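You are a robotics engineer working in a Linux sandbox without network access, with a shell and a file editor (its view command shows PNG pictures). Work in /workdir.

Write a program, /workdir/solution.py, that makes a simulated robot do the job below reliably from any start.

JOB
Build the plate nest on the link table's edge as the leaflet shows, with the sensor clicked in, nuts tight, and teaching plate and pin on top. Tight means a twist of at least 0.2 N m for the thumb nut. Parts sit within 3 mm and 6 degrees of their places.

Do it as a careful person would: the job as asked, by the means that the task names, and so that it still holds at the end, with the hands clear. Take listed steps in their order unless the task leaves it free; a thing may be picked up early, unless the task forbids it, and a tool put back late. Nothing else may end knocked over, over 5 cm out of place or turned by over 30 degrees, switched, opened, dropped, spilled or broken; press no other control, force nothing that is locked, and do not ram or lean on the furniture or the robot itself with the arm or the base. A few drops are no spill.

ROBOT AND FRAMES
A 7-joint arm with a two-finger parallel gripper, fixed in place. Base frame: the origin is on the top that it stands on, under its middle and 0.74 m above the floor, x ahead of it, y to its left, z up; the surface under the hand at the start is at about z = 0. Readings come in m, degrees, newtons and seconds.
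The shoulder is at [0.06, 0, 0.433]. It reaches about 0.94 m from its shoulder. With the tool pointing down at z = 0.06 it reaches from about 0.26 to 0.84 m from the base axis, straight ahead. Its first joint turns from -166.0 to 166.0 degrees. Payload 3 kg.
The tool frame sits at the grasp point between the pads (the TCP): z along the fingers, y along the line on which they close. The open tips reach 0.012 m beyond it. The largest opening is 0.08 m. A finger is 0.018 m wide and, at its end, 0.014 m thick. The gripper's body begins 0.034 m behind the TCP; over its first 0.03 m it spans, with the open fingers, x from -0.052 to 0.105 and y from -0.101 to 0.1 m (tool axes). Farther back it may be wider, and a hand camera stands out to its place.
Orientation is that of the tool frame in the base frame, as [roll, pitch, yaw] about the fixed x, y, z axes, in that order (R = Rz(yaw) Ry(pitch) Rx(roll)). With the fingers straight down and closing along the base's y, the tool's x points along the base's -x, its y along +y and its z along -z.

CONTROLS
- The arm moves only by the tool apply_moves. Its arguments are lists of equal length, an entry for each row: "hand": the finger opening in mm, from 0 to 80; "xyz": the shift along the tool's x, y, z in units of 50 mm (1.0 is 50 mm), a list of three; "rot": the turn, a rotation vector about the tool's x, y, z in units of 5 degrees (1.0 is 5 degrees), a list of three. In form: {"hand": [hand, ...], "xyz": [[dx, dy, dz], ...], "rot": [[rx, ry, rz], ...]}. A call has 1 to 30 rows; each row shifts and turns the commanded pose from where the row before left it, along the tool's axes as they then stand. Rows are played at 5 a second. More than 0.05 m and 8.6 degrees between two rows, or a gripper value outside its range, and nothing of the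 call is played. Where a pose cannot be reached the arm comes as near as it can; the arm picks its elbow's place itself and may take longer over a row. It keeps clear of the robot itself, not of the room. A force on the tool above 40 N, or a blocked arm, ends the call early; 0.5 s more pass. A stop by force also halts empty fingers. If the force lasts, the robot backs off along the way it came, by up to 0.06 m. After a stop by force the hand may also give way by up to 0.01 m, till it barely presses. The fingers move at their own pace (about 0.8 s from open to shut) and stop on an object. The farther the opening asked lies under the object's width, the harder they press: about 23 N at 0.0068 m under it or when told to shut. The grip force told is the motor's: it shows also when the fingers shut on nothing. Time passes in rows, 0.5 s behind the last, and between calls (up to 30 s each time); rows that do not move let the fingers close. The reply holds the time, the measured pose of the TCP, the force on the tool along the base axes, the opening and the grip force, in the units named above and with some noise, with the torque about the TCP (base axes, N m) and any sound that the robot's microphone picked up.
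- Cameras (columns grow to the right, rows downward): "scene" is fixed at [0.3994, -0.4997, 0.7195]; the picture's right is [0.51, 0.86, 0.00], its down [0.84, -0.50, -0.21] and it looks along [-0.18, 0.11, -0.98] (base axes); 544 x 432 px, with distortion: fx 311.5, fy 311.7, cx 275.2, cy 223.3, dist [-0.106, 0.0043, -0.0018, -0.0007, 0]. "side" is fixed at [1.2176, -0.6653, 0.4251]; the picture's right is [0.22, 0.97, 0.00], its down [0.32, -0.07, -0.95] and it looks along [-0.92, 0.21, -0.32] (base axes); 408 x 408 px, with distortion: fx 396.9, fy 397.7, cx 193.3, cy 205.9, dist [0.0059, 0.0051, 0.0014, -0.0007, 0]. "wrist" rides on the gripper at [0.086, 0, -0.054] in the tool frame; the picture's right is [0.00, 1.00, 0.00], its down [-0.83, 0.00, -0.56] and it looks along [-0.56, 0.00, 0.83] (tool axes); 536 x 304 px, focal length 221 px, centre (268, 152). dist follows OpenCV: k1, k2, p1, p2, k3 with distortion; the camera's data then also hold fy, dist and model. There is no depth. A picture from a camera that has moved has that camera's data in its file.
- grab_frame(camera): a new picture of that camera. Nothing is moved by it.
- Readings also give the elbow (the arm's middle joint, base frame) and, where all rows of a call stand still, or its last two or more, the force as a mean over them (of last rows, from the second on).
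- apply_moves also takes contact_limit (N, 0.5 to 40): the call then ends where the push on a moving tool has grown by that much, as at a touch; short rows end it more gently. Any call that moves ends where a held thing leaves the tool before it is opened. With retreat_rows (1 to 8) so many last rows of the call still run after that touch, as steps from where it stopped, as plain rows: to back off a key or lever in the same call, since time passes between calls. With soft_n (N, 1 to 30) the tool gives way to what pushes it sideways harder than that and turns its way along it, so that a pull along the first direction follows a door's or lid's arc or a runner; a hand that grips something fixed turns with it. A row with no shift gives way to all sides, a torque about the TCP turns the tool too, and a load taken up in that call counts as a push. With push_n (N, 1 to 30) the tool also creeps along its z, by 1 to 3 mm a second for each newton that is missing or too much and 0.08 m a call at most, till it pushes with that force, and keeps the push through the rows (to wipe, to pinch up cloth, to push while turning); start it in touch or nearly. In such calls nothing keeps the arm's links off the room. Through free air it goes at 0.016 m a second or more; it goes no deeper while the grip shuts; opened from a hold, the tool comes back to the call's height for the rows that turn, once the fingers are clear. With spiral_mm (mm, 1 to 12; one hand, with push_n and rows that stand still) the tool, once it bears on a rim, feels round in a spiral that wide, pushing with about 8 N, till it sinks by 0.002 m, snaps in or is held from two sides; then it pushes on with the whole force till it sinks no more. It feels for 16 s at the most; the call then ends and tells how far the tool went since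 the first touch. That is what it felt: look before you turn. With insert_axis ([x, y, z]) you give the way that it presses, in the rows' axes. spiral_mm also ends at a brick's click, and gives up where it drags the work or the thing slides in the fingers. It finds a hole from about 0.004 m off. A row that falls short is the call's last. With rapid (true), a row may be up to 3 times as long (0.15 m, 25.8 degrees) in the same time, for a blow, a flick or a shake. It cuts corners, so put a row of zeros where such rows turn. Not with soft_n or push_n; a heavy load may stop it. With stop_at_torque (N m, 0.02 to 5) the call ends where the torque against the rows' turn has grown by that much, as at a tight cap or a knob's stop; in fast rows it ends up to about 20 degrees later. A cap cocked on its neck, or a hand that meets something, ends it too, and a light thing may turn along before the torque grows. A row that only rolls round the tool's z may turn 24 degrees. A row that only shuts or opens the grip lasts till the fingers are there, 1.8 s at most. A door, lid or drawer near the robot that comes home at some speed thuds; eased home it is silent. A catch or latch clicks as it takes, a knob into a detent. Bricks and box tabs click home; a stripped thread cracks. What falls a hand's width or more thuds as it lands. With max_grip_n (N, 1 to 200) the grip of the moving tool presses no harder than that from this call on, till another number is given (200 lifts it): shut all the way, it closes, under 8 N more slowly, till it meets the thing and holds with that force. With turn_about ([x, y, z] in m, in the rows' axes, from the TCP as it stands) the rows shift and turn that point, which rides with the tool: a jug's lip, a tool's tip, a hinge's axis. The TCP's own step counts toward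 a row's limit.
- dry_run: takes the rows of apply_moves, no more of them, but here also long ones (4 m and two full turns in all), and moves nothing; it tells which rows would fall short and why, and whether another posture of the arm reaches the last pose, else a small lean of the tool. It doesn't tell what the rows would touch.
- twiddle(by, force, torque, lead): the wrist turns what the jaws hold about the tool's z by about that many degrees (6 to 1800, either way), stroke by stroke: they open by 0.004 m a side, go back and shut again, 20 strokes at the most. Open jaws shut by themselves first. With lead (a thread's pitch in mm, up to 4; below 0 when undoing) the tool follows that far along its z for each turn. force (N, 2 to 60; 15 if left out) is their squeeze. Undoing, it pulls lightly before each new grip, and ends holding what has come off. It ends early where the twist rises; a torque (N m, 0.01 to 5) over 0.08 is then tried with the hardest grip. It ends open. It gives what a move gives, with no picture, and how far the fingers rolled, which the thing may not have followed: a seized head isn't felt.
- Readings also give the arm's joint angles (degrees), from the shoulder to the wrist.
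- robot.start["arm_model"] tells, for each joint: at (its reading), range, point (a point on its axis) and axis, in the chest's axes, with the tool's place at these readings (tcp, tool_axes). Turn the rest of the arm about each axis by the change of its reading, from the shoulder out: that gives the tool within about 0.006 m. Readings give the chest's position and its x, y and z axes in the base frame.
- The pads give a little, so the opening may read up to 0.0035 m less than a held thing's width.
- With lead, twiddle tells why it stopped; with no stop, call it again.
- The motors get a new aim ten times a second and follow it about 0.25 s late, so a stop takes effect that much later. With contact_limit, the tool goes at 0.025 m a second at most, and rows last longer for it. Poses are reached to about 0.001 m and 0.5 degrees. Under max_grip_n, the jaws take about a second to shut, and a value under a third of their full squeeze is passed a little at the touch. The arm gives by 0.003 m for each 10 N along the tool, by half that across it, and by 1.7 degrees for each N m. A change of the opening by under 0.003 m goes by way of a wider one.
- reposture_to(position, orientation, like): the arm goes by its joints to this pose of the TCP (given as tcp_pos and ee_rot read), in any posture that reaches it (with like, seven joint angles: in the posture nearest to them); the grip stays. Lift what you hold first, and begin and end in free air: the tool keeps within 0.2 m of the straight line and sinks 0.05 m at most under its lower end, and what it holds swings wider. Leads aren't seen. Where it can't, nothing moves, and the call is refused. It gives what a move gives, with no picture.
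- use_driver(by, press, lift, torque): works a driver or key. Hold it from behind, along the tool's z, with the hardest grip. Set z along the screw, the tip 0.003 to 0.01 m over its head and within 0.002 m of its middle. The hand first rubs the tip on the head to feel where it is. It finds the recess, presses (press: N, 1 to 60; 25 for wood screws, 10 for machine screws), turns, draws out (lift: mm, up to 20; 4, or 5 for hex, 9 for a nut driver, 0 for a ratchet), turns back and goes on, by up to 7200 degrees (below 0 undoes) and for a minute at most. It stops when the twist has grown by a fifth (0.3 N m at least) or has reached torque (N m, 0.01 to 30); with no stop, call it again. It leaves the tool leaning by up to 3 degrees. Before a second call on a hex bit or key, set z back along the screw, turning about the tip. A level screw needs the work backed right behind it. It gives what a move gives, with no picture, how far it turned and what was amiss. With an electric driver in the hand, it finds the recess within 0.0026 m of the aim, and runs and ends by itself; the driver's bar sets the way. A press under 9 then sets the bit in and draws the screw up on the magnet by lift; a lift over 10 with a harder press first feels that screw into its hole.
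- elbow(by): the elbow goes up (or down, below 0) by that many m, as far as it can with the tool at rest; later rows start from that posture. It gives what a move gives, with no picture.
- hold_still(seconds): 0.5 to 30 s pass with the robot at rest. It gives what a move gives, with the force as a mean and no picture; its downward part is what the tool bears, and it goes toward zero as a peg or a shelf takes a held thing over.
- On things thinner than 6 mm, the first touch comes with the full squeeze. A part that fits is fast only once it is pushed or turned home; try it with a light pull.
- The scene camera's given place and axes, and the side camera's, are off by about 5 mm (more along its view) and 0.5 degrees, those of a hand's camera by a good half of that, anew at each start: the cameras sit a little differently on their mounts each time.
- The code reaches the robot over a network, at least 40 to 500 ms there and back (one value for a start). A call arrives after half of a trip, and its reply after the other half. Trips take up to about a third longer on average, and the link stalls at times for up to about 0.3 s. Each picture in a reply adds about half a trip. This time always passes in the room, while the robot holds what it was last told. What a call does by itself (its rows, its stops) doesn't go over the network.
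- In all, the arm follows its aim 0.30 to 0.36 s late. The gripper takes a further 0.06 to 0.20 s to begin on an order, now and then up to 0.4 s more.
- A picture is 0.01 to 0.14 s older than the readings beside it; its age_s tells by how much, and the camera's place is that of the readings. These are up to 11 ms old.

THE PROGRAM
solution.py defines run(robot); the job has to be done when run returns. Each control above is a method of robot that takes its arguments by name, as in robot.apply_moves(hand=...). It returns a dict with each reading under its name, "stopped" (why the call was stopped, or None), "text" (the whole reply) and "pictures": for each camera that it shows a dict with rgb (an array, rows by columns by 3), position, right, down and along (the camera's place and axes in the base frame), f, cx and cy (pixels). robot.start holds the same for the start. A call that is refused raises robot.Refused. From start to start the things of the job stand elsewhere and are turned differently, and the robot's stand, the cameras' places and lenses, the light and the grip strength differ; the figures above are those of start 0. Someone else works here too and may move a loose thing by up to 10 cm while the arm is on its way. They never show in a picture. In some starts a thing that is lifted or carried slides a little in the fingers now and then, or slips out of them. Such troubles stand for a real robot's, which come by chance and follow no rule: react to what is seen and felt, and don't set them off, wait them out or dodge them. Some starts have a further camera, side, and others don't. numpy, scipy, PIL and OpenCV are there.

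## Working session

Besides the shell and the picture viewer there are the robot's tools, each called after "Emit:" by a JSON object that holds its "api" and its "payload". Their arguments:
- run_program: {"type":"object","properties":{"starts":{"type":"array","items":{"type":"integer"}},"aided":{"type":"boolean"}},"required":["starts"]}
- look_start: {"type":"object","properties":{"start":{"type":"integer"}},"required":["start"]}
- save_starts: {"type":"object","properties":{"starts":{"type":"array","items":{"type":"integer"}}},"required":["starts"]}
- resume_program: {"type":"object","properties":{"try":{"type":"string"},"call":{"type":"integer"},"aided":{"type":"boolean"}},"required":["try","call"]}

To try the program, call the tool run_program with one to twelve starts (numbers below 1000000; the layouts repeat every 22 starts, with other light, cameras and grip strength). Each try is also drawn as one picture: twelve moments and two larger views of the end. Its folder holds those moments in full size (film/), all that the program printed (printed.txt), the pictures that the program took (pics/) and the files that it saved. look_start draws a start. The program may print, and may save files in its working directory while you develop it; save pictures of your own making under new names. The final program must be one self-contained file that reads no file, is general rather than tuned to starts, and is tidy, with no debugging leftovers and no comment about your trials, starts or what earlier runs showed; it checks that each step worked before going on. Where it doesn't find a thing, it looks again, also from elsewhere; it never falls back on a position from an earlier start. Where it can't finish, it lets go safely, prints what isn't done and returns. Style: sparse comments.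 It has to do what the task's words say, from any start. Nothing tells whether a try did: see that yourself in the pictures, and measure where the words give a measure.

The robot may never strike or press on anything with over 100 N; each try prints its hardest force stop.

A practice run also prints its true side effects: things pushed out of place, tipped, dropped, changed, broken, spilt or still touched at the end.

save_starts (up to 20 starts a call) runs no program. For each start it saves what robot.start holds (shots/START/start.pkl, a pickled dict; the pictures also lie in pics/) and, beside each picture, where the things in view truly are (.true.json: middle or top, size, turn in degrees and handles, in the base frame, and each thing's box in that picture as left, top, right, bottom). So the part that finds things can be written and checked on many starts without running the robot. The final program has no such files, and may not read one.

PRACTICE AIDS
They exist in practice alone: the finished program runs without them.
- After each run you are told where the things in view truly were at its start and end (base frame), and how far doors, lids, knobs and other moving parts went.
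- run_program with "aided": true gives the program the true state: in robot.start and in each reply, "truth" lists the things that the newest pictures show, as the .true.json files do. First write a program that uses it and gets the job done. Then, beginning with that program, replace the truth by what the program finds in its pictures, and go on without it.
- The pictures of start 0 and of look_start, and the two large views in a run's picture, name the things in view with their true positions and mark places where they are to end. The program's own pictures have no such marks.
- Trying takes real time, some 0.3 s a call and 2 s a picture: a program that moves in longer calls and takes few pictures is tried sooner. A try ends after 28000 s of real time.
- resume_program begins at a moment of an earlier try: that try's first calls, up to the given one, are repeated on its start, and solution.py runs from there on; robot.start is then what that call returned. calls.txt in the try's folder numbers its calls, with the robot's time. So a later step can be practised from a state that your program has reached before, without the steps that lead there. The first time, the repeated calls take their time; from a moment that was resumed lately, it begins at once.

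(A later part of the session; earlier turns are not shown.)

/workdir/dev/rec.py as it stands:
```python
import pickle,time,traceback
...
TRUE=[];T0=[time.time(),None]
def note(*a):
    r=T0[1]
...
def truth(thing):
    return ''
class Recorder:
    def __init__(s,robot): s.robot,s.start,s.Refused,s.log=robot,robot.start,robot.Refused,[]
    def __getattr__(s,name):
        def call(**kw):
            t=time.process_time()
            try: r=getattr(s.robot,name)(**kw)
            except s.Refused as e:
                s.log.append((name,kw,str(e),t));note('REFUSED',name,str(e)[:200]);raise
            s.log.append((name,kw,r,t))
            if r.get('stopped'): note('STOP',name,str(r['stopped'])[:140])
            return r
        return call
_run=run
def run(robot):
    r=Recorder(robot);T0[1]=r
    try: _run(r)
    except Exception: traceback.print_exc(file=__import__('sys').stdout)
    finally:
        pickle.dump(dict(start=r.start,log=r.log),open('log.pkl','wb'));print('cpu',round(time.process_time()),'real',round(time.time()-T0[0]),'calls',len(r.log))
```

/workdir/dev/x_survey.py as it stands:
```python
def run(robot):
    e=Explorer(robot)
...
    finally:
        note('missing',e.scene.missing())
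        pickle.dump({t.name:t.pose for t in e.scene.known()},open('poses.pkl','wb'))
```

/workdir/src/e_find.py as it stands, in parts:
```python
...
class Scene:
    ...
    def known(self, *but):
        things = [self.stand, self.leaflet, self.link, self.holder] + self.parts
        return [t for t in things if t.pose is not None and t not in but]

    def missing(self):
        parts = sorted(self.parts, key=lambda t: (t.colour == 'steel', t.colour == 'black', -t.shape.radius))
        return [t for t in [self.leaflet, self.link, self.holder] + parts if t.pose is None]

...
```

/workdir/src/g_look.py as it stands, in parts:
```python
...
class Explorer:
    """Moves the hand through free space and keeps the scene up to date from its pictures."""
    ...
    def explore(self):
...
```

```bash
cd /workdir; cat src/f_room.py src/g_look.py src/h_plan.py
```

```text
# ---------------------------------------------------------------- free space

AMPLE = 20 * MM


def raised(pose, height):
    return shift(z=height) @ pose


class Room:
    """The space that the known things leave for the arm."""

    def __init__(self, things, model):
        self.things, self.model = things, model
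        self.skins = [apply(t.pose, t.skin) for t in things]
        self.low = np.array([skin.min(0) - t.berth for skin, t in zip(self.skins, things)])
        self.high = np.array([skin.max(0) + t.berth for skin, t in zip(self.skins, things)])

    def _near(self, low, high):
        index = np.flatnonzero(np.all((self.low < high + AMPLE) & (self.high > low - AMPLE), axis=1))
        return [(self.things[i], self.skins[i]) for i in index]

    def gap(self, shape, pose):
        """The distance from a shape to the nearest thing, up to AMPLE."""
        corners, to_local, gap = apply(pose, shape.corners), inverse(pose), AMPLE
        for thing, skin in self._near(corners.min(0), corners.max(0)):
            local = to_local[:3, :3] @ skin.T + to_local[:3, 3:]
            beyond = np.maximum(shape.low[:, None] - local, local - shape.high[:, None]).max(0)
            local = local[:, beyond < gap + thing.berth]
            if local.size:
                gap = min(gap, shape.depth(local.T).min() - thing.berth)
        return gap

    def hand_gap(self, tool, opening):
        """What is left between the hand and anything else; below 0 if it comes too near."""
        fingers = finger_shape(round(opening))
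        if apply(tool, fingers.corners)[:, 2].min() < 0.5 * MM or apply(tool, HAND.corners)[:, 2].min() < 2.5 * MM:
            return -AMPLE
        gap = self.gap(fingers, tool) - 0.7 * MM
        return gap if gap < 0 else min(gap, self.gap(HAND, tool) - 3 * MM)

    def arm_clear(self, joints):
        centres, radii = self.model.links(joints)
        return np.all(centres[:, 2] > radii + 0.01) and all(
            np.all(t.bulk.depth(apply(inverse(t.pose), centres)) > radii + t.berth)
            for t, _ in self._near((centres - radii[:, None]).min(0), (centres + radii[:, None]).max(0)))

    def posture(self, tool):
        """Joint angles that reach the pose with the arm clear, or None."""
        joints = self.model.reach(tool)
        return joints if joints is not None and self.arm_clear(joints) else None

    def margin(self, tool, opening, load):
        gap = self.hand_gap(tool, opening)
        return gap if load is None or gap < 0 else min(gap, self.gap(load.shape, tool @ load.grip))

    def line_clear(self, start, end, opening, load):
        """Whether a straight move keeps its distance, as far as its ends allow."""
        count = int(distance(start, end) / 0.015) + 2
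        margins = [self.margin(blend(start, end, i / count), opening, load) for i in range(count + 1)]
        return min(margins[1:-1]) > min(margins[0], margins[-1], 5 * MM) - 1 * MM

    def swing_clear(self, start, end, opening, load, floor):
        count = int(np.abs(end - start) @ [0.8, 0.8, 0.6, 0.5, 0.25, 0.25, 0.15] / 0.025) + 1
        for i in sorted(range(count + 1), key=lambda i: abs(i - count / 2)):
            joints = start + (end - start) * i / count
            tool = self.model.forward(joints)[0]
            if tool[2, 3] < floor or self.margin(tool, opening, load) < 12 * MM or not self.arm_clear(joints):
                return False
        return True

    def lifts(self, tool, height, opening, load):
        """A pose at least that high, and its joint angles, that a straight line from the tool leads to."""
        outward = (tool[:3, 3] - self.model.shoulder) * (1, 1, 0)
        radius, rise = np.linalg.norm(outward), max(height - tool[2, 3], 0)
        ease = np.clip(np.clip(radius, 0.36, 0.7) - radius, -rise, rise) * unit(outward)
        for move in (np.zeros(3), ease, -0.8 * rise * tool[:3, 2] * (1, 1, 0)):
            pose = shift(*move) @ raised(tool, rise)
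            joints = self.posture(pose) if self.margin(pose, opening, load) > 12 * MM else None
            if joints is not None and (not rise or self.line_clear(tool, pose, opening, load)):
                return pose, joints
        return None

    def route(self, start, joints, goal, opening, load, floor):
        """The lowest way to the goal: where to rise to, and the postures to swing through from there."""
        for height in (0.0, 0.12, 0.15, 0.19, 0.24, 0.29, 0.34, 0.38):
            first = self.lifts(start, max(height, floor), opening, load)
            last = first and self.lifts(goal, max(height, floor), opening, load)
            if last:
                begin = self.model.solve(first[0], joints)
                begin = first[1] if begin is None else begin
                if self.swing_clear(begin, last[1], opening, load, max(floor - 0.025, 0.07)):
                    hops = int(np.abs(last[1] - begin) @ [1, 0.5, 1, 0.3, 0.2, 0.2, 0.1] / (75 * DEG)) + 1
                    postures = [begin + (last[1] - begin) * i / hops for i in range(1, hops)]
                    return first[0], [(self.model.forward(q)[0], q) for q in postures] + [last]
        return None


# ---------------------------------------------------------------- moving about and looking

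class Trouble(Exception):
    """A step went wrong and has to be begun afresh."""


class Explorer:
    """Moves the hand through free space and keeps the scene up to date from its pictures."""

    def __init__(self, robot):
        self.robot, self.arm, self.lens, self.scene = robot, Arm(robot), Lens(), Scene()
        self.optics = robot.start['pictures']['wrist']
        self.overview = View(robot.start['pictures']['scene'], Lens(), self.arm.pose, self.arm.gap, fixed=True)
        self.scene.add_table(self.overview)
        self.views, self.held = [], None

    def room(self, *but):
        return Room(self.scene.known(self.held, *but), self.arm.model)

    def floor(self):
        """Until the tall things are known the hand stays above them."""
        return 0.33 if self.scene.leaflet.pose is None or self.scene.link.pose is None else 0.0

    def travel(self, goal, opening=None):
        arm = self.arm
        opening = arm.opening if opening is None else opening
        width = arm.gap if self.held else max(opening, arm.gap)
        route = self.room().route(arm.pose, arm.joints, goal, width, self.held, self.floor())
        if route is None:
            raise Trouble('there is no free way for the arm')
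        rise, swings = route
        if distance(rise, arm.pose) > 2 * MM or opening != arm.opening:
            self.move([rise], opening)
        for pose, joints in swings:
            arm.reposture(pose, joints)
            if arm.reading['stopped']:
                raise Trouble('the arm met something')
        if distance(arm.aim, goal) > 0.1 * MM:
            self.move([goal] * 3)

    def move(self, poses, opening=None, **options):
        if not self.arm.play(poses, opening, **options):
            raise Trouble('the arm met something')

    def look(self):
        picture = self.robot.grab_frame(camera='wrist')['pictures']['wrist']
        view = View(picture, self.lens, self.arm.pose, self.arm.gap + 2 * bool(self.held))
        self.views = self.views[-19:] + [view]
        return view

    def viewpoints(self, aim, ranges):
        """Sights of a point from all round."""
        for span, pitch, yaw in itertools.product(ranges, (30, 5), range(0, 360, 40)):
            camera = self.lens.camera(tool_pose((0, 0, 0), yaw * DEG, pitch * DEG))
            place = aim - span * unit(camera[:3, 2] - 0.12 * camera[:3, 1]) - camera[:3, 3]
            place[2] = max(place[2], self.floor())
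            tool = tool_pose(place, yaw * DEG, pitch * DEG)
            yield Sight(self.optics, self.lens.camera(tool), tool, 80)

    def visit(self, sights, worth):
        """Takes a picture from the best of the sights that the arm can get to."""
        room, options = self.room(), []
        for value, sight in sorted(((worth(s), s) for s in sights), key=lambda pair: -pair[0]):
            joints = room.posture(sight.tool) if value > 0 and room.hand_gap(sight.tool, 80) > 14 * MM else None
            if joints is not None:
                options.append((value / (1 + 0.08 * np.abs(joints - self.arm.joints).sum()), sight.tool))
            if len(options) == 8:
                break
        for _, tool in sorted(options, key=lambda option: -option[0]):
            if room.route(self.arm.pose, self.arm.joints, tool, 80, None, self.floor()):
                self.travel(tool, 80)
                return self.look()
        return None

    def look_closer(self, thing):
        spots, others = apply(thing.pose, thing.spots), self.scene.known(thing)
        before = [unit(view.eye - thing.centre) for view in self.views if view.shows(spots, others).mean() > 0.5]

        def worth(sight):
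            ray = sight.eye - thing.centre
            novelty = min([np.linalg.norm(unit(ray) - earlier) for earlier in before] + [0.6])
            return sight.shows(spots, others).mean() ** 2 * (0.2 + novelty) / np.linalg.norm(ray)

        span = 0.15 + 1.5 * thing.shape.radius
        return self.visit(self.viewpoints(thing.centre, (span, span + 0.06)), worth)

    def look_further(self, centre, radius, span):
        """Looks at the stretch of table that has been seen least."""
        scene, shoulder = self.scene, self.arm.model.shoulder
        cells = disc(0.9, 0.03) + (shoulder[0], shoulder[1], 0.015)
        cells = cells[scene.inland(cells) > 0]
        for thing in scene.known():
            cells = cells[thing.bulk.depth(apply(inverse(thing.pose), cells)) > 3 * MM]
        tall = [t for t in scene.known() if t.shape.radius > 0.12]

        def seen(sight):
            return sight.shows(cells, tall) * (0.4 / np.linalg.norm(cells - sight.eye, axis=1)) ** 2

        need = np.exp(-1.5 * sum(map(seen, self.views), np.zeros(len(cells))))
        need /= 1 + (np.linalg.norm((cells - centre)[:, :2], axis=1) / radius) ** 4
        cells, need = cells[need > 0.03 * need.max()], need[need > 0.03 * need.max()]
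        nearby = np.linalg.norm(cells[::3, None] - cells, axis=2) < 0.35 * span
        aims = distinct(cells[::3][np.argsort(-(nearby @ need))], 0.4 * span)[:3]
        sights = [sight for aim in aims for sight in self.viewpoints(aim, [span])]
        return self.visit(sights, lambda sight: need @ np.minimum(seen(sight), 1))

    def locate(self, thing, fits):
        """Gives a thing the best place that the pictures offer, and tells how well it fits."""
        key = thing.kind, thing.colour
        if key not in fits:
            views = self.views + [self.overview] * (thing is self.scene.leaflet)
            fits[key] = sorted(self.scene.fits(thing, views), key=lambda fit: -fit.score)
        for fit in fits[key]:
            if fit.likely and self.scene.room_for(thing, fit.pose):
                thing.pose = fit.pose
                return fit
        return None

    def confirm(self, thing, fits):
        """Finds a thing; where the pictures leave a doubt it looks from nearer."""
        doubted = []
        for _ in range(4):
            thing.pose = None
            fit = self.locate(thing, fits)
            note(thing, fit, truth(thing))
            if fit is None or fit.sure or sum(distance(fit.pose, pose) < 0.012 for pose in doubted) > 1:
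                return
            doubted.append(fit.pose)
            if not self.look_closer(thing):
                return
            fits.clear()
        thing.pose = None

    def survey(self, things, centre, radius):
        """Looks over the table till these things are found, or more pictures bring nothing."""
        for count in range(14):
            fits = {}
            for thing in self.scene.missing():
                if thing in things:
                    self.confirm(thing, fits)
            if all(thing.pose is not None for thing in things):
                return True
            view = self.look_further(centre, radius * (1 + count / 6), 0.4 if count < 6 or self.floor() else 0.24)
            if view:
                self.scene.add_table(view)
        return False

    def explore(self):
        scene = self.scene
        guess = max(scene.link_fits([self.overview]), key=lambda fit: fit.score, default=None)
        centre = guess.pose[:3, 3] if guess and guess.likely else self.arm.pose[:3, 3]
        note('guess', guess)
        self.look_further(centre, 0.25, 0.4)
        if not self.survey([scene.link, scene.leaflet], centre, 0.3):
            raise Trouble('the link table and the leaflet were not both found')
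        self.calibrate()
        self.survey(scene.missing(), scene.link.centre, 0.42)

    def calibrate(self):
        """Learns how the camera sits from pictures of the link table with only the last joint turned."""
        link, views, room = self.scene.link, [], self.room()
        place = apply(link.pose, (0, 0, 0.155))
        outward = np.arctan2(*(place - self.arm.model.shoulder)[1::-1])
        for roll in (-190, -100, -10, 80):
            tool = tool_pose(place, outward + (180 - roll) * DEG)
            if room.hand_gap(tool, 80) > 13 * MM and room.posture(tool) is not None:
                self.travel(tool, 80)
                views.append(self.look())
        calibrate(self.lens, [link], views, self.scene.known(), (6, 4, 3, 2, 1.4, 1, 0.7, 0.7, 0.7))
        for view in self.views:
            view.place(self.lens.camera(view.tool))
        note('mount', (self.lens.mount[:3] / MM).round(2), (self.lens.mount[3:] / DEG).round(2),
             [Fit(link, link.pose, [view], self.scene.known(link)) for view in views])


# ---------------------------------------------------------------- planning grasps

PAD, PAD_MIDDLE = 8.7 * MM, 3 * MM
ALL_ROUND = range(0, 360, 15)
Hold = collections.namedtuple('Hold', 'width height floor headings asides entry')
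HOLDS = {  # in mm: where the pads take a part, what they must stay above, and how deep it goes into its place
    'sensor': Hold(15.8, 27, 8, ALL_ROUND, (0, 3, 6), 8),
    'spacer': Hold(43.6, 10, 0, (0, 180), (0, 10, 20, 30), STUD_Z - BRACKET_Z),
    'deck': Hold(49.8, 5, 0, (0, 180), (0, 10, 20), STUD_Z - DECK_Z + 10),
    'nut': Hold(25.8, 11, 0, ALL_ROUND, (0, 3, 6), STUD_Z - DECK_Z),
    'guide': Hold(21.8, 24, 12, (0, 90, 180, 270), (0, 4, 8, 11), 12),
    'plate': Hold(28.0, 20, 7.2, ALL_ROUND, (0, 3, 6), 10.2),
    'pin': Hold(16.0, 29, 18, ALL_ROUND, (0, 3, 6), 18),
}
HOVER = 65 * MM


def backed(tool, way):
    return tool @ shift(z=-way)


def upright(pose):
    return pose[2, 2] > 0.9


def lean(tool):
    return np.degrees(np.arccos(np.clip(-tool[2, 2], -1, 1)))


def crowding(gap):
    return 4 * np.exp(-gap / (2.5 * MM))


class Grasp:
    """A way to take a part where it lies."""

    def __init__(self, part, pose, heading, yaw, pitch, aside):
        hold = HOLDS[part.kind]
        floor = apply(pose, part.shape.corners)[:, 2].min() + hold.floor * MM * upright(pose)
        middle = apply(pose, (0, 0, hold.height * MM)) + aside * MM * np.array([np.cos(yaw), np.sin(yaw), 0])
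        middle[2] = max(middle[2], floor + PAD * (abs(np.sin(pitch * DEG)) + np.cos(pitch * DEG)) + 1.8 * MM)
        self.tool = backed(tool_pose(middle, yaw, pitch * DEG), PAD_MIDDLE)
        self.shape, self.grip, self.width = part.shape, inverse(self.tool) @ pose, hold.width
        self.family = (heading if part.fold or not upright(pose) else 0, pitch, aside)
        self.cost = 0.04 * abs(pitch) + 0.003 * max(abs(pitch) - 20, 0) ** 2 + 1.5 * abs(aside) / hold.asides[-1]
        self.opening = self.exit = self.joints = None

    @classmethod
    def all(cls, part, pose):
        hold, found = HOLDS[part.kind], []
        pitches = (-30, -20, -10, 0, 10, 20, 30, 37, 44) if upright(pose) else (-35, -30, -20, 0, 15, 30, 45, 57)
        for heading in hold.headings:
            across = (pose @ turn(z=heading * DEG))[:3, 1]
            if abs(across[2]) < 0.12:
                found += [cls(part, pose, heading, np.arctan2(-across[0], across[1]), pitch, aside)
                          for pitch in pitches for aside in {side * a for a in hold.asides for side in SIDES}]
        return sorted(found, key=lambda grasp: grasp.cost)


class Planner:
    """Chooses how to take one part and where to put it."""

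    def __init__(self, scene, model, part):
        self.scene, self.model, self.part = scene, model, part
        self.room = Room(scene.known(part), model)

    def taking(self, grasp, pose):
        """The cost of getting the fingers round the part and the part out of its place."""
        if self.room.hand_gap(grasp.tool, grasp.width + 5) < 0 or HAND.depth(apply(grasp.grip, self.part.skin)).min() < 3 * MM:
            return np.inf
        grasp.joints = self.room.posture(grasp.tool)
        hover = backed(grasp.tool, HOVER)
        if grasp.joints is None or self.room.hand_gap(hover, grasp.width + 14) < 5 * MM or self.room.posture(hover) is None:
            return np.inf
        options = []
        for spare in (14, 9, 5):
            gap = min(self.room.hand_gap(backed(grasp.tool, way * MM), grasp.width + spare) for way in (0, 12, 25, 42))
            if gap > 0:
                options.append((crowding(gap) + crowding(spare * MM / 2), grasp.width + spare))
        grasp.exit = self.way_out(grasp) if options else None
        if grasp.exit is None:
            return np.inf
        cost, grasp.opening = min(options)
        return cost + 20 * np.linalg.norm(grasp.exit) + 0.03 * max(45 - grasp.joints[3] / DEG, 0) ** 1.5

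    def way_out(self, grasp):
        """The sideways move, if any is needed, after which the part can rise."""
        def gaps(tool):
            return np.array([self.room.gap(grasp.shape, tool @ grasp.grip), self.room.hand_gap(tool, grasp.width)])

        tool = raised(grasp.tool, 2 * MM)
        least = np.minimum(gaps(tool) - 0.5 * MM, (2.5 * MM, 1.5 * MM))
        ways = [way * MM * turn(z=a * DEG)[:3, 0] for way in (6, 12, 20, 32, 48) for a in range(0, 360, 30)]
        for way in [np.zeros(3)] + ways:
            out = shift(*way) @ tool
            path = [raised(out, h * MM) for h in (30, 40, 20, 10, 50, 70)] + [blend(tool, out, t) for t in (1, 0.6, 0.3)]
            if all(np.all(gaps(pose) > least) for pose in path) and self.room.posture(raised(out, 0.07)) is not None:
                return way
        return None

    def turns(self, goal):
        count = self.part.fold or 18
        return [goal @ turn(z=2 * np.pi * i / count) for i in range(count)]

    def leaving(self, hold, goal, seat):
        """The cost of bringing a held part down onto the goal and letting it go."""
        tool = goal @ inverse(hold.grip)
        screwed = seat and self.part.kind == 'nut'
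        if lean(tool) > (2.5 if screwed else 33 if seat else 62) or self.room.hand_gap(tool, hold.width + 7) < -0.5 * MM:
            return np.inf
        if screwed and np.linalg.norm(hold.grip[:2, 3]) > 2 * MM:
            return np.inf
        above = raised(tool, HOLDS[self.part.kind].entry * MM * seat + 0.035)
        gap = min(self.room.hand_gap(pose, hold.width + 7) for pose in (
            raised(tool, 6 * MM), blend(tool, above, 0.5), above, backed(raised(tool, 3 * MM), 0.03)))
        joints = self.room.posture(tool) if gap > 0 else None
        if joints is None or self.room.posture(above) is None:
            return np.inf
        roll = abs(joints[6] / DEG + 45)
        return crowding(gap) + (0.06 if seat else 0.02) * lean(tool) + (0.02 if screwed else 0.002) * roll + 0.05 * max(roll - 140, 0)

    def best_leaving(self, hold, goals, seat):
        return min(((self.leaving(hold, goal, seat), goal) for goal in goals), key=lambda pair: pair[0], default=(np.inf, None))

    def best(self, pose, goals, seat, limit=12.0):
        """The cheapest grasp of the part in this pose that leads to one of the goals: cost, grasp and goal."""
        best, leavings = (limit, None, None), {}
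        for grasp in Grasp.all(self.part, pose):
            if grasp.cost + 0.4 >= best[0]:
                break
            if grasp.family in leavings and grasp.cost + leavings[grasp.family][0] + 0.3 >= best[0]:
                continue
            cost = grasp.cost + self.taking(grasp, pose)
            if cost < best[0]:
                if grasp.family not in leavings:
                    leavings[grasp.family] = self.best_leaving(grasp, goals, seat)
                if cost + leavings[grasp.family][0] < best[0]:
                    best = cost + leavings[grasp.family][0], grasp, leavings[grasp.family][1]
        return best

    def spots(self, near):
        """Free places on the table within easy reach."""
        shoulder = self.model.shoulder * (1, 1, 0)
        places = disc(0.7, 0.02) + shoulder
        radius = np.linalg.norm(places - shoulder, axis=1)
        size = np.abs(np.r_[self.part.shape.low[:2], self.part.shape.high[:2]]).max()
        free = self.scene.inland(places) - 0.015
        for thing in self.room.things:
            for height in (0.005, 0.04, 0.085):
                gap = thing.bulk.depth(apply(inverse(thing.pose), places + height * UP)) - 3 * thing.berth
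                free = np.minimum(free, gap)
        cost = (25 * np.maximum(0.075 - free + size, 0) + 2 * np.linalg.norm(places - near, axis=1)
                + 8 * np.maximum(np.abs(radius - 0.52) - 0.13, 0))
        good = (free > size + 0.015) & (radius > 0.3)
        return distinct(places[good][np.argsort(cost[good])][:150], 0.06)[:4]

    def stopovers(self, near, rest):
        """Poses in which the part can be set down for a new grasp."""
        count = 1 if upright(rest) and not self.part.fold else 12 // max(self.part.fold, 1)
        return [shift(*spot) @ turn(z=2 * np.pi * i / 12) @ rest for spot in self.spots(near) for i in range(count)]

    def plan(self, pose, seat):
        """The next grasp and where it leads, and whether that is the seat."""
        cost, grasp, goal = self.best(pose, self.turns(seat), True)
        if cost < 7:
            return grasp, goal, True, cost
        for stop in self.stopovers(pose[:3, 3], np.eye(4)):
            if self.best(stop, self.turns(seat), True, 4.0)[1]:
                via = self.best(pose, self.turns(stop), False, cost - 2.5 if grasp else 16.0)
                if via[1]:
                    return via[1], via[2], False, via[0]
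        return (grasp, goal, True, cost) if grasp else None
```

```bash
cd /workdir; for f in dev/load.py dev/rec.py dev/data.py dev/draw.py dev/fake.py dev/t3.py dev/t4.py dev/x_survey.py dev/truth.py dev/montage.py; do echo "## $f"; cat $f; done; ls runs/010_start0 runs/010_start0/*/ | head -60
```

```text
## dev/load.py
import glob,os,sys
os.environ['OPENBLAS_NUM_THREADS']='1'
def source(): return ''.join(open(f).read() for f in sorted(glob.glob('/workdir/src/[a-z]_*.py')))
if __name__=='__main__':
    s=source()
    for f in sys.argv[1:]: s+='\n\n'+open(f).read()
    open('/workdir/solution.py','w').write(s)
else:
    for f in sorted(glob.glob('/workdir/src/[a-z]_*.py')): exec(compile(open(f).read(),f,'exec'),globals())
## dev/rec.py
import pickle,time,traceback
TRUE=[];T0=[time.time(),None]
def note(*a):
    r=T0[1]
    print(f'[{len(r.log)}]' if r else '',*a,flush=True)
def truth(thing):
    return ''
class Recorder:
    def __init__(s,robot): s.robot,s.start,s.Refused,s.log=robot,robot.start,robot.Refused,[]
    def __getattr__(s,name):
        def call(**kw):
            t=time.process_time()
            try: r=getattr(s.robot,name)(**kw)
            except s.Refused as e:
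                s.log.append((name,kw,str(e),t));note('REFUSED',name,str(e)[:200]);raise
            s.log.append((name,kw,r,t))
            if r.get('stopped'): note('STOP',name,str(r['stopped'])[:140])
            return r
        return call
_run=run
def run(robot):
    r=Recorder(robot);T0[1]=r
    try: _run(r)
    except Exception: traceback.print_exc(file=__import__('sys').stdout)
    finally:
        pickle.dump(dict(start=r.start,log=r.log),open('log.pkl','wb'));print('cpu',round(time.process_time()),'real',round(time.time()-T0[0]),'calls',len(r.log))
## dev/data.py
import pickle,glob,numpy as np
from truth import layout
from load import *
KIND={'corner guide':'guide','height spacer':'spacer','nest deck':'deck','plate sensor':'sensor','teaching pin':'pin','teaching plate':'plate','thumb nut':'nut','parts holder':'holder','leaflet':'leaflet'}
def true_poses(s):
    out=[]
    for t in layout(s):
        if t['name'] not in KIND: print(t);continue
        out.append((KIND[t['name']],shift(t['centre'][0],t['centre'][1],0)@turn(z=t['yaw']*DEG),t))
    return out
def surveys():
    return {int(f.split('start')[1].split('/')[0]):pickle.load(open(f,'rb')) for f in sorted(glob.glob('/workdir/runs/008_start*/log.pkl'))}
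def logged(run):
    """[(index, picture, pose, gap)] of a try"""
    L=pickle.load(open(f'/workdir/runs/{run}/log.pkl','rb'));last=L['start'];out=[]
    for i,(n,kw,r,t) in enumerate(L['log']):
        if isinstance(r,str): continue
        if n=='grab_frame': out.append((i+1,r['pictures'][kw['camera']],reading_pose(last),last['finger_gap']/MM))
        elif 'tcp_pos' in r: last=r
    return L,out
def mount_of(run):
    import re
    m=re.search(r'mount \[(.*?)\] \[(.*?)\]',open(f'/workdir/runs/{run}/printed.txt').read())
    return np.r_[np.array(m[1].split(),float)*MM,np.array(m[2].split(),float)*DEG]
## dev/draw.py
from load import *
def draw(view,things,others=None,zoom=1,box=None,poses=None):
    im=np.clip(view.image[:,:,::-1],0,255).astype('u1');lo=np.zeros(2,int)
    if box is not None:
        c,h=box;lo=np.clip((np.array(c)-h).astype(int),0,view.size-2*h);im=im[lo[1]:lo[1]+2*h,lo[0]:lo[0]+2*h]
    im=cv2.resize(im,None,fx=zoom,fy=zoom,interpolation=cv2.INTER_CUBIC)
    for i,t in enumerate(things):
        pose=t.pose if poses is None else poses[i]
        p,n,l=view.outline(t.shape,pose,[o for o in (things if others is None else others) if o is not t])
        for u in (view.project(p)-lo+.5)*zoom-.5: cv2.circle(im,tuple(u.round().astype(int)),1 if zoom>2 else 0,(255,0,255) if t.colour!='red' else (255,255,0),-1)
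    return im
## dev/fake.py
"""kinematic stand-in that returns stored pictures: only to catch crashes"""
import sys;sys.path.insert(0,'dev')
import pickle,numpy as np
ns={};exec(compile(open('solution.py').read(),'solution.py','exec'),ns)
class R:
    class Refused(Exception):pass
    def __init__(s,start):
        s.start=start;s.T=ns['reading_pose'](start);s.K=ns['Kinematics'](start);s.q=np.radians(start['joint angles']);s.gap=80;s.n=0
    def rd(s):
        s.n+=1
        if s.n>12: raise SystemExit
        return {'stopped':None,'tcp_pos':s.T[:3,3],'ee_rot':ns['Rotation'].from_matrix(s.T[:3,:3]).as_euler('xyz',degrees=True),'joint angles':np.degrees(s.q),'finger_gap':s.gap/1e3}
    def apply_moves(s,hand,xyz,rot,**k):
        for a,b in zip(xyz,rot): s.T=s.T@ns['twist'](np.r_[np.array(a)*.05,np.radians(b)*5])
        s.q=s.K.reach(s.T);print('moves',len(hand),s.T[:3,3].round(3));return s.rd()
    def reposture_to(s,position,orientation,like):
        s.T=ns['reading_pose'](dict(tcp_pos=position,ee_rot=orientation));s.q=np.radians(like);print('rep',np.round(position,3),np.round(like));return s.rd()
    def grab_frame(s,camera): return s.start
import os;st=pickle.load(open(f'shots/{sys.argv[1]}/start.pkl','rb'));os.chdir('/tmp');ns['run'](R(st))
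## dev/t3.py
import sys,time;sys.path.insert(0,'dev')
from data import *
for a in sys.argv[1:]:
    run,n=a.split(':');s=int(run.split('start')[1]);L,P=logged(run);lens=Lens();lens.mount=mount_of(run)
    V=[View(p,lens,t,g) for i,p,t,g in P if i<=int(n)]
    sc=Scene();TP=true_poses(s);top=View(L['start']['pictures']['scene'],Lens(),reading_pose(L['start']),80,True)
    for v in [top]+V: sc.add_table(v)
    po=pickle.load(open(f'runs/{run}/poses.pkl','rb'));sc.link.pose=po['link table'];sc.leaflet.pose=po['leaflet']
    print(run,len(V),max(sc.link_fits([top]),key=lambda f:f.score,default=None) if 0 else '');fits={}
    for th in sc.missing():
        t0=time.time();key=th.kind,th.colour
        if key not in fits: fits[key]=sorted([f for f in sc.fits(th,V)],key=lambda f:-f.score)
        n=len(fits[key]);F=[f for f in fits[key] if sc.room_for(th,f.pose)]
        if not F: print('  ',th,'none');continue
        th.pose=F[0].pose
        def err(f):
            c=[(np.linalg.norm((f.pose-T)[:2,3])/MM,angle_between(f.pose,T)/DEG) for k,T,t in TP if k==th.kind]
            return min(c) if c else (0,0)
        alt=[f for f in F if err(f)[0]>12]
        d=lambda f:f'e{f.edge:.2f} c{f.colour:.2f} px{f.pixels:4.0f} err {err(f)[0]:5.1f} {err(f)[1]:4.0f}'
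        print(f'  {th.name:19}',d(F[0]),'|',d(alt[0]) if alt else '',n,f'{time.time()-t0:.1f}s')
## dev/t4.py
import sys,time;sys.path.insert(0,'dev')
from data import *
S={}
def note(*a):pass
def scene_of(s):
    st=pickle.load(open(f'shots/{s}/start.pkl','rb'));sc=Scene()
    top=View(st['pictures']['scene'],Lens(),reading_pose(st),80,True);sc.add_table(top)
    TP=true_poses(s);todo=list(sc.parts)+[sc.holder,sc.leaflet]
    for k,T,t in TP:
        th=[p for p in todo if p.kind==k][0];todo.remove(th);th.pose=T
        if t['tilt']: th.pose=shift(*t['centre'][:2],0)@turn(z=t['yaw']*DEG)@th.rests[1]
    return sc,Kinematics(st),top
if __name__=='__main__':
  for s in map(int,sys.argv[1:]):
    sc,K,top=scene_of(s)
    f=max(sc.link_fits([top]),key=lambda f:f.score,default=None)
    print(s,f,sc.missing(),sc.leaflet.pose is not None and np.degrees(rotvec(sc.leaflet.pose)[2]).round(), f and np.degrees(rotvec(f.pose)[2]).round())
## dev/x_survey.py
def run(robot):
    e=Explorer(robot);e.explore();note('missing',e.scene.missing())
    pickle.dump({t.name:t.pose for t in e.scene.known()},open('poses.pkl','wb'))
## dev/truth.py
import json,glob,numpy as np
def layout(s):
    T={}
    for k in range(s%22,200,22):
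        for f in glob.glob(f'/workdir/shots/{k}/pics/*.true.json'):
            for t in json.load(open(f))['things']: T[(t['name'],tuple(t['centre']))]=t
    return [T[k] for k in sorted(T)]
## dev/montage.py
import cv2,sys,numpy as np
def montage(ims,cols,out,labels=None):
    h=max(i.shape[0] for i in ims);w=max(i.shape[1] for i in ims)
    rows=(len(ims)+cols-1)//cols
    M=np.zeros((rows*h,cols*w,3),np.uint8)
    for k,i in enumerate(ims):
        i=i.copy()
        if labels: cv2.putText(i,str(labels[k]),(4,16),0,0.55,(0,255,255),1)
        M[k//cols*h:k//cols*h+i.shape[0],k%cols*w:k%cols*w+i.shape[1]]=i
    cv2.imwrite(out,M)
if __name__=='__main__':
    out=sys.argv[1];cols=int(sys.argv[2]);sc=float(sys.argv[3])
    fs=sys.argv[4:]
    ims=[cv2.resize(cv2.imread(f),None,fx=sc,fy=sc,interpolation=cv2.INTER_CUBIC if sc>1 else cv2.INTER_AREA) for f in fs]
    montage(ims,cols,out,[f.split('/')[-1][:-4] if 'shots' not in f else f.split('/')[1] for f in fs])
runs/010_start0:
calls.txt
film
film.png
log.pkl
pics
poses.pkl
printed.txt
solution.py

runs/010_start0/film/:
00_0s.png
01_6s.png
02_6s.png
03_15s.png
04_15s.png
05_22s.png
06_22s.png
07_28s.png
08_28s.png
09_36s.png
10_36s.png
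11_36s.png

runs/010_start0/pics/:
000_scene.json
000_scene.png
000_side.json
000_side.png
000_wrist.json
000_wrist.png
003_wrist.json
003_wrist.png
005_wrist.json
005_wrist.png
008_wrist.json
008_wrist.png
012_wrist.json
012_wrist.png
015_wrist.json
015_wrist.png
017_wrist.json
017_wrist.png
020_wrist.json
020_wrist.png
```

View /workdir/start0/pics/000_scene.png

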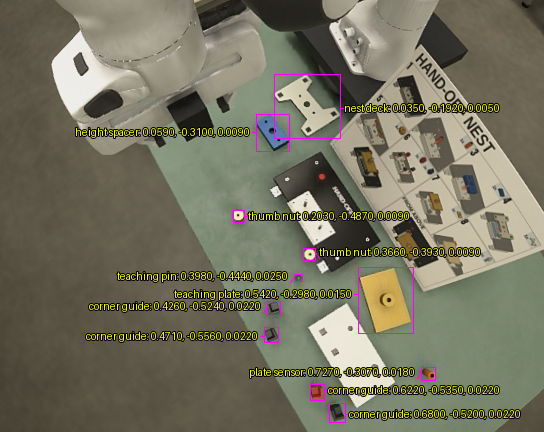

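```bash
cd /workdir; cat > dev/x_survey.py <<'EOF'
def run(robot):
    e=Explorer(robot)
    try: e.explore()
    finally:
        note('missing',e.scene.missing())
        pickle.dump({t.name:t.pose for t in e.scene.known()},open('poses.pkl','wb'))
EOF
python3 - <<'EOF'
import re
s=open('/workdir/dev/rec.py').read()
s=s.replace("""    print(f'[{len(r.log)}]' if r else '',*a,flush=True)""","""    print(f'[{len(r.log)}]' if r else '',*a,flush=True,file=LOG)
    if LOUD: print(f'[{len(r.log)}]' if r else '',*a,flush=True)""")
s=s.replace("TRUE=[];","LOG=open('notes.txt','w');LOUD=False\nTRUE=[];")
open('/workdir/dev/rec.py','w').write(s)
EOF
python3 dev/load.py dev/x_survey.py dev/rec.py; timeout 100 python3 dev/fake.py 1 | tail -5; cat runs/010_start0/printed.txt | head -40
```

```text
rep [-0.088  0.323  0.33 ] [102. -22.   1. 159.  38.  54.  57.]
rep [0.093 0.237 0.33 ] [ 76. -28.   0. 161.   8.  77.  12.]
rep [0.298 0.091 0.331] [ 18. -25.   0. 158.   4.  76.   6.]
rep [ 0.268 -0.174  0.331] [-40. -22.  -0. 155.   0.  76.   0.]
cpu 52 real 50 calls 19
[0] guess e0.59 c0.63 px797 at [ 0.3058 -0.3504 -0.    ]
[2] leaflet e0.50 c0.66 px1220 at [ 0.3742 -0.1109  0.    ] 
[4] leaflet e0.51 c0.68 px1987 at [ 0.3728 -0.1123  0.    ] 
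[6] leaflet e0.45 c0.70 px2698 at [ 0.3744 -0.1106  0.    ] 
[6] link table e0.51 c0.59 px2352 at [ 0.3012 -0.3521  0.    ] 
[15] mount [1.81 0.55 2.12] [0.01 0.04 0.02] [e0.66 c0.73 px1889 at [ 0.3001 -0.3499 -0.    ], e0.62 c0.72 px1883 at [ 0.3001 -0.3499 -0.    ], e0.57 c0.75 px1468 at [ 0.3001 -0.3499 -0.    ], e0.54 c0.76 px1505 at [ 0.3001 -0.3499 -0.    ]]
[15] parts holder e0.65 c0.88 px1900 at [ 0.6001 -0.4301  0.    ] 
[15] deck e0.53 c0.77 px2629 at [ 0.0347 -0.1922 -0.    ] 
[15] plate e0.67 c0.98 px1947 at [ 0.5426 -0.2987 -0.    ] 
[15] spacer e0.67 c0.98 px1012 at [ 0.0587 -0.3106 -0.    ] 
[15] red guide e0.37 c0.80 px375 at [ 0.6225 -0.534  -0.    ] 
[15] sensor e0.40 c0.89 px247 at [ 0.7279 -0.307   0.    ] 
[15] first nut e0.54 c0.80 px512 at [ 0.3662 -0.3927 -0.    ] 
[15] second nut e0.54 c0.80 px512 at [ 0.3662 -0.3927 -0.    ] 
[15] first black guide e0.43 c0.53 px261 at [ 0.6805 -0.52    0.    ] 
[15] second black guide e0.43 c0.53 px261 at [ 0.6805 -0.52    0.    ] 
[15] third black guide e0.43 c0.53 px261 at [ 0.6805 -0.52    0.    ] 
[15] pin e0.43 c0.86 px672 at [ 0.3976 -0.444   0.    ] 
[15] missing []
cpu 36 real 78 calls 15
```

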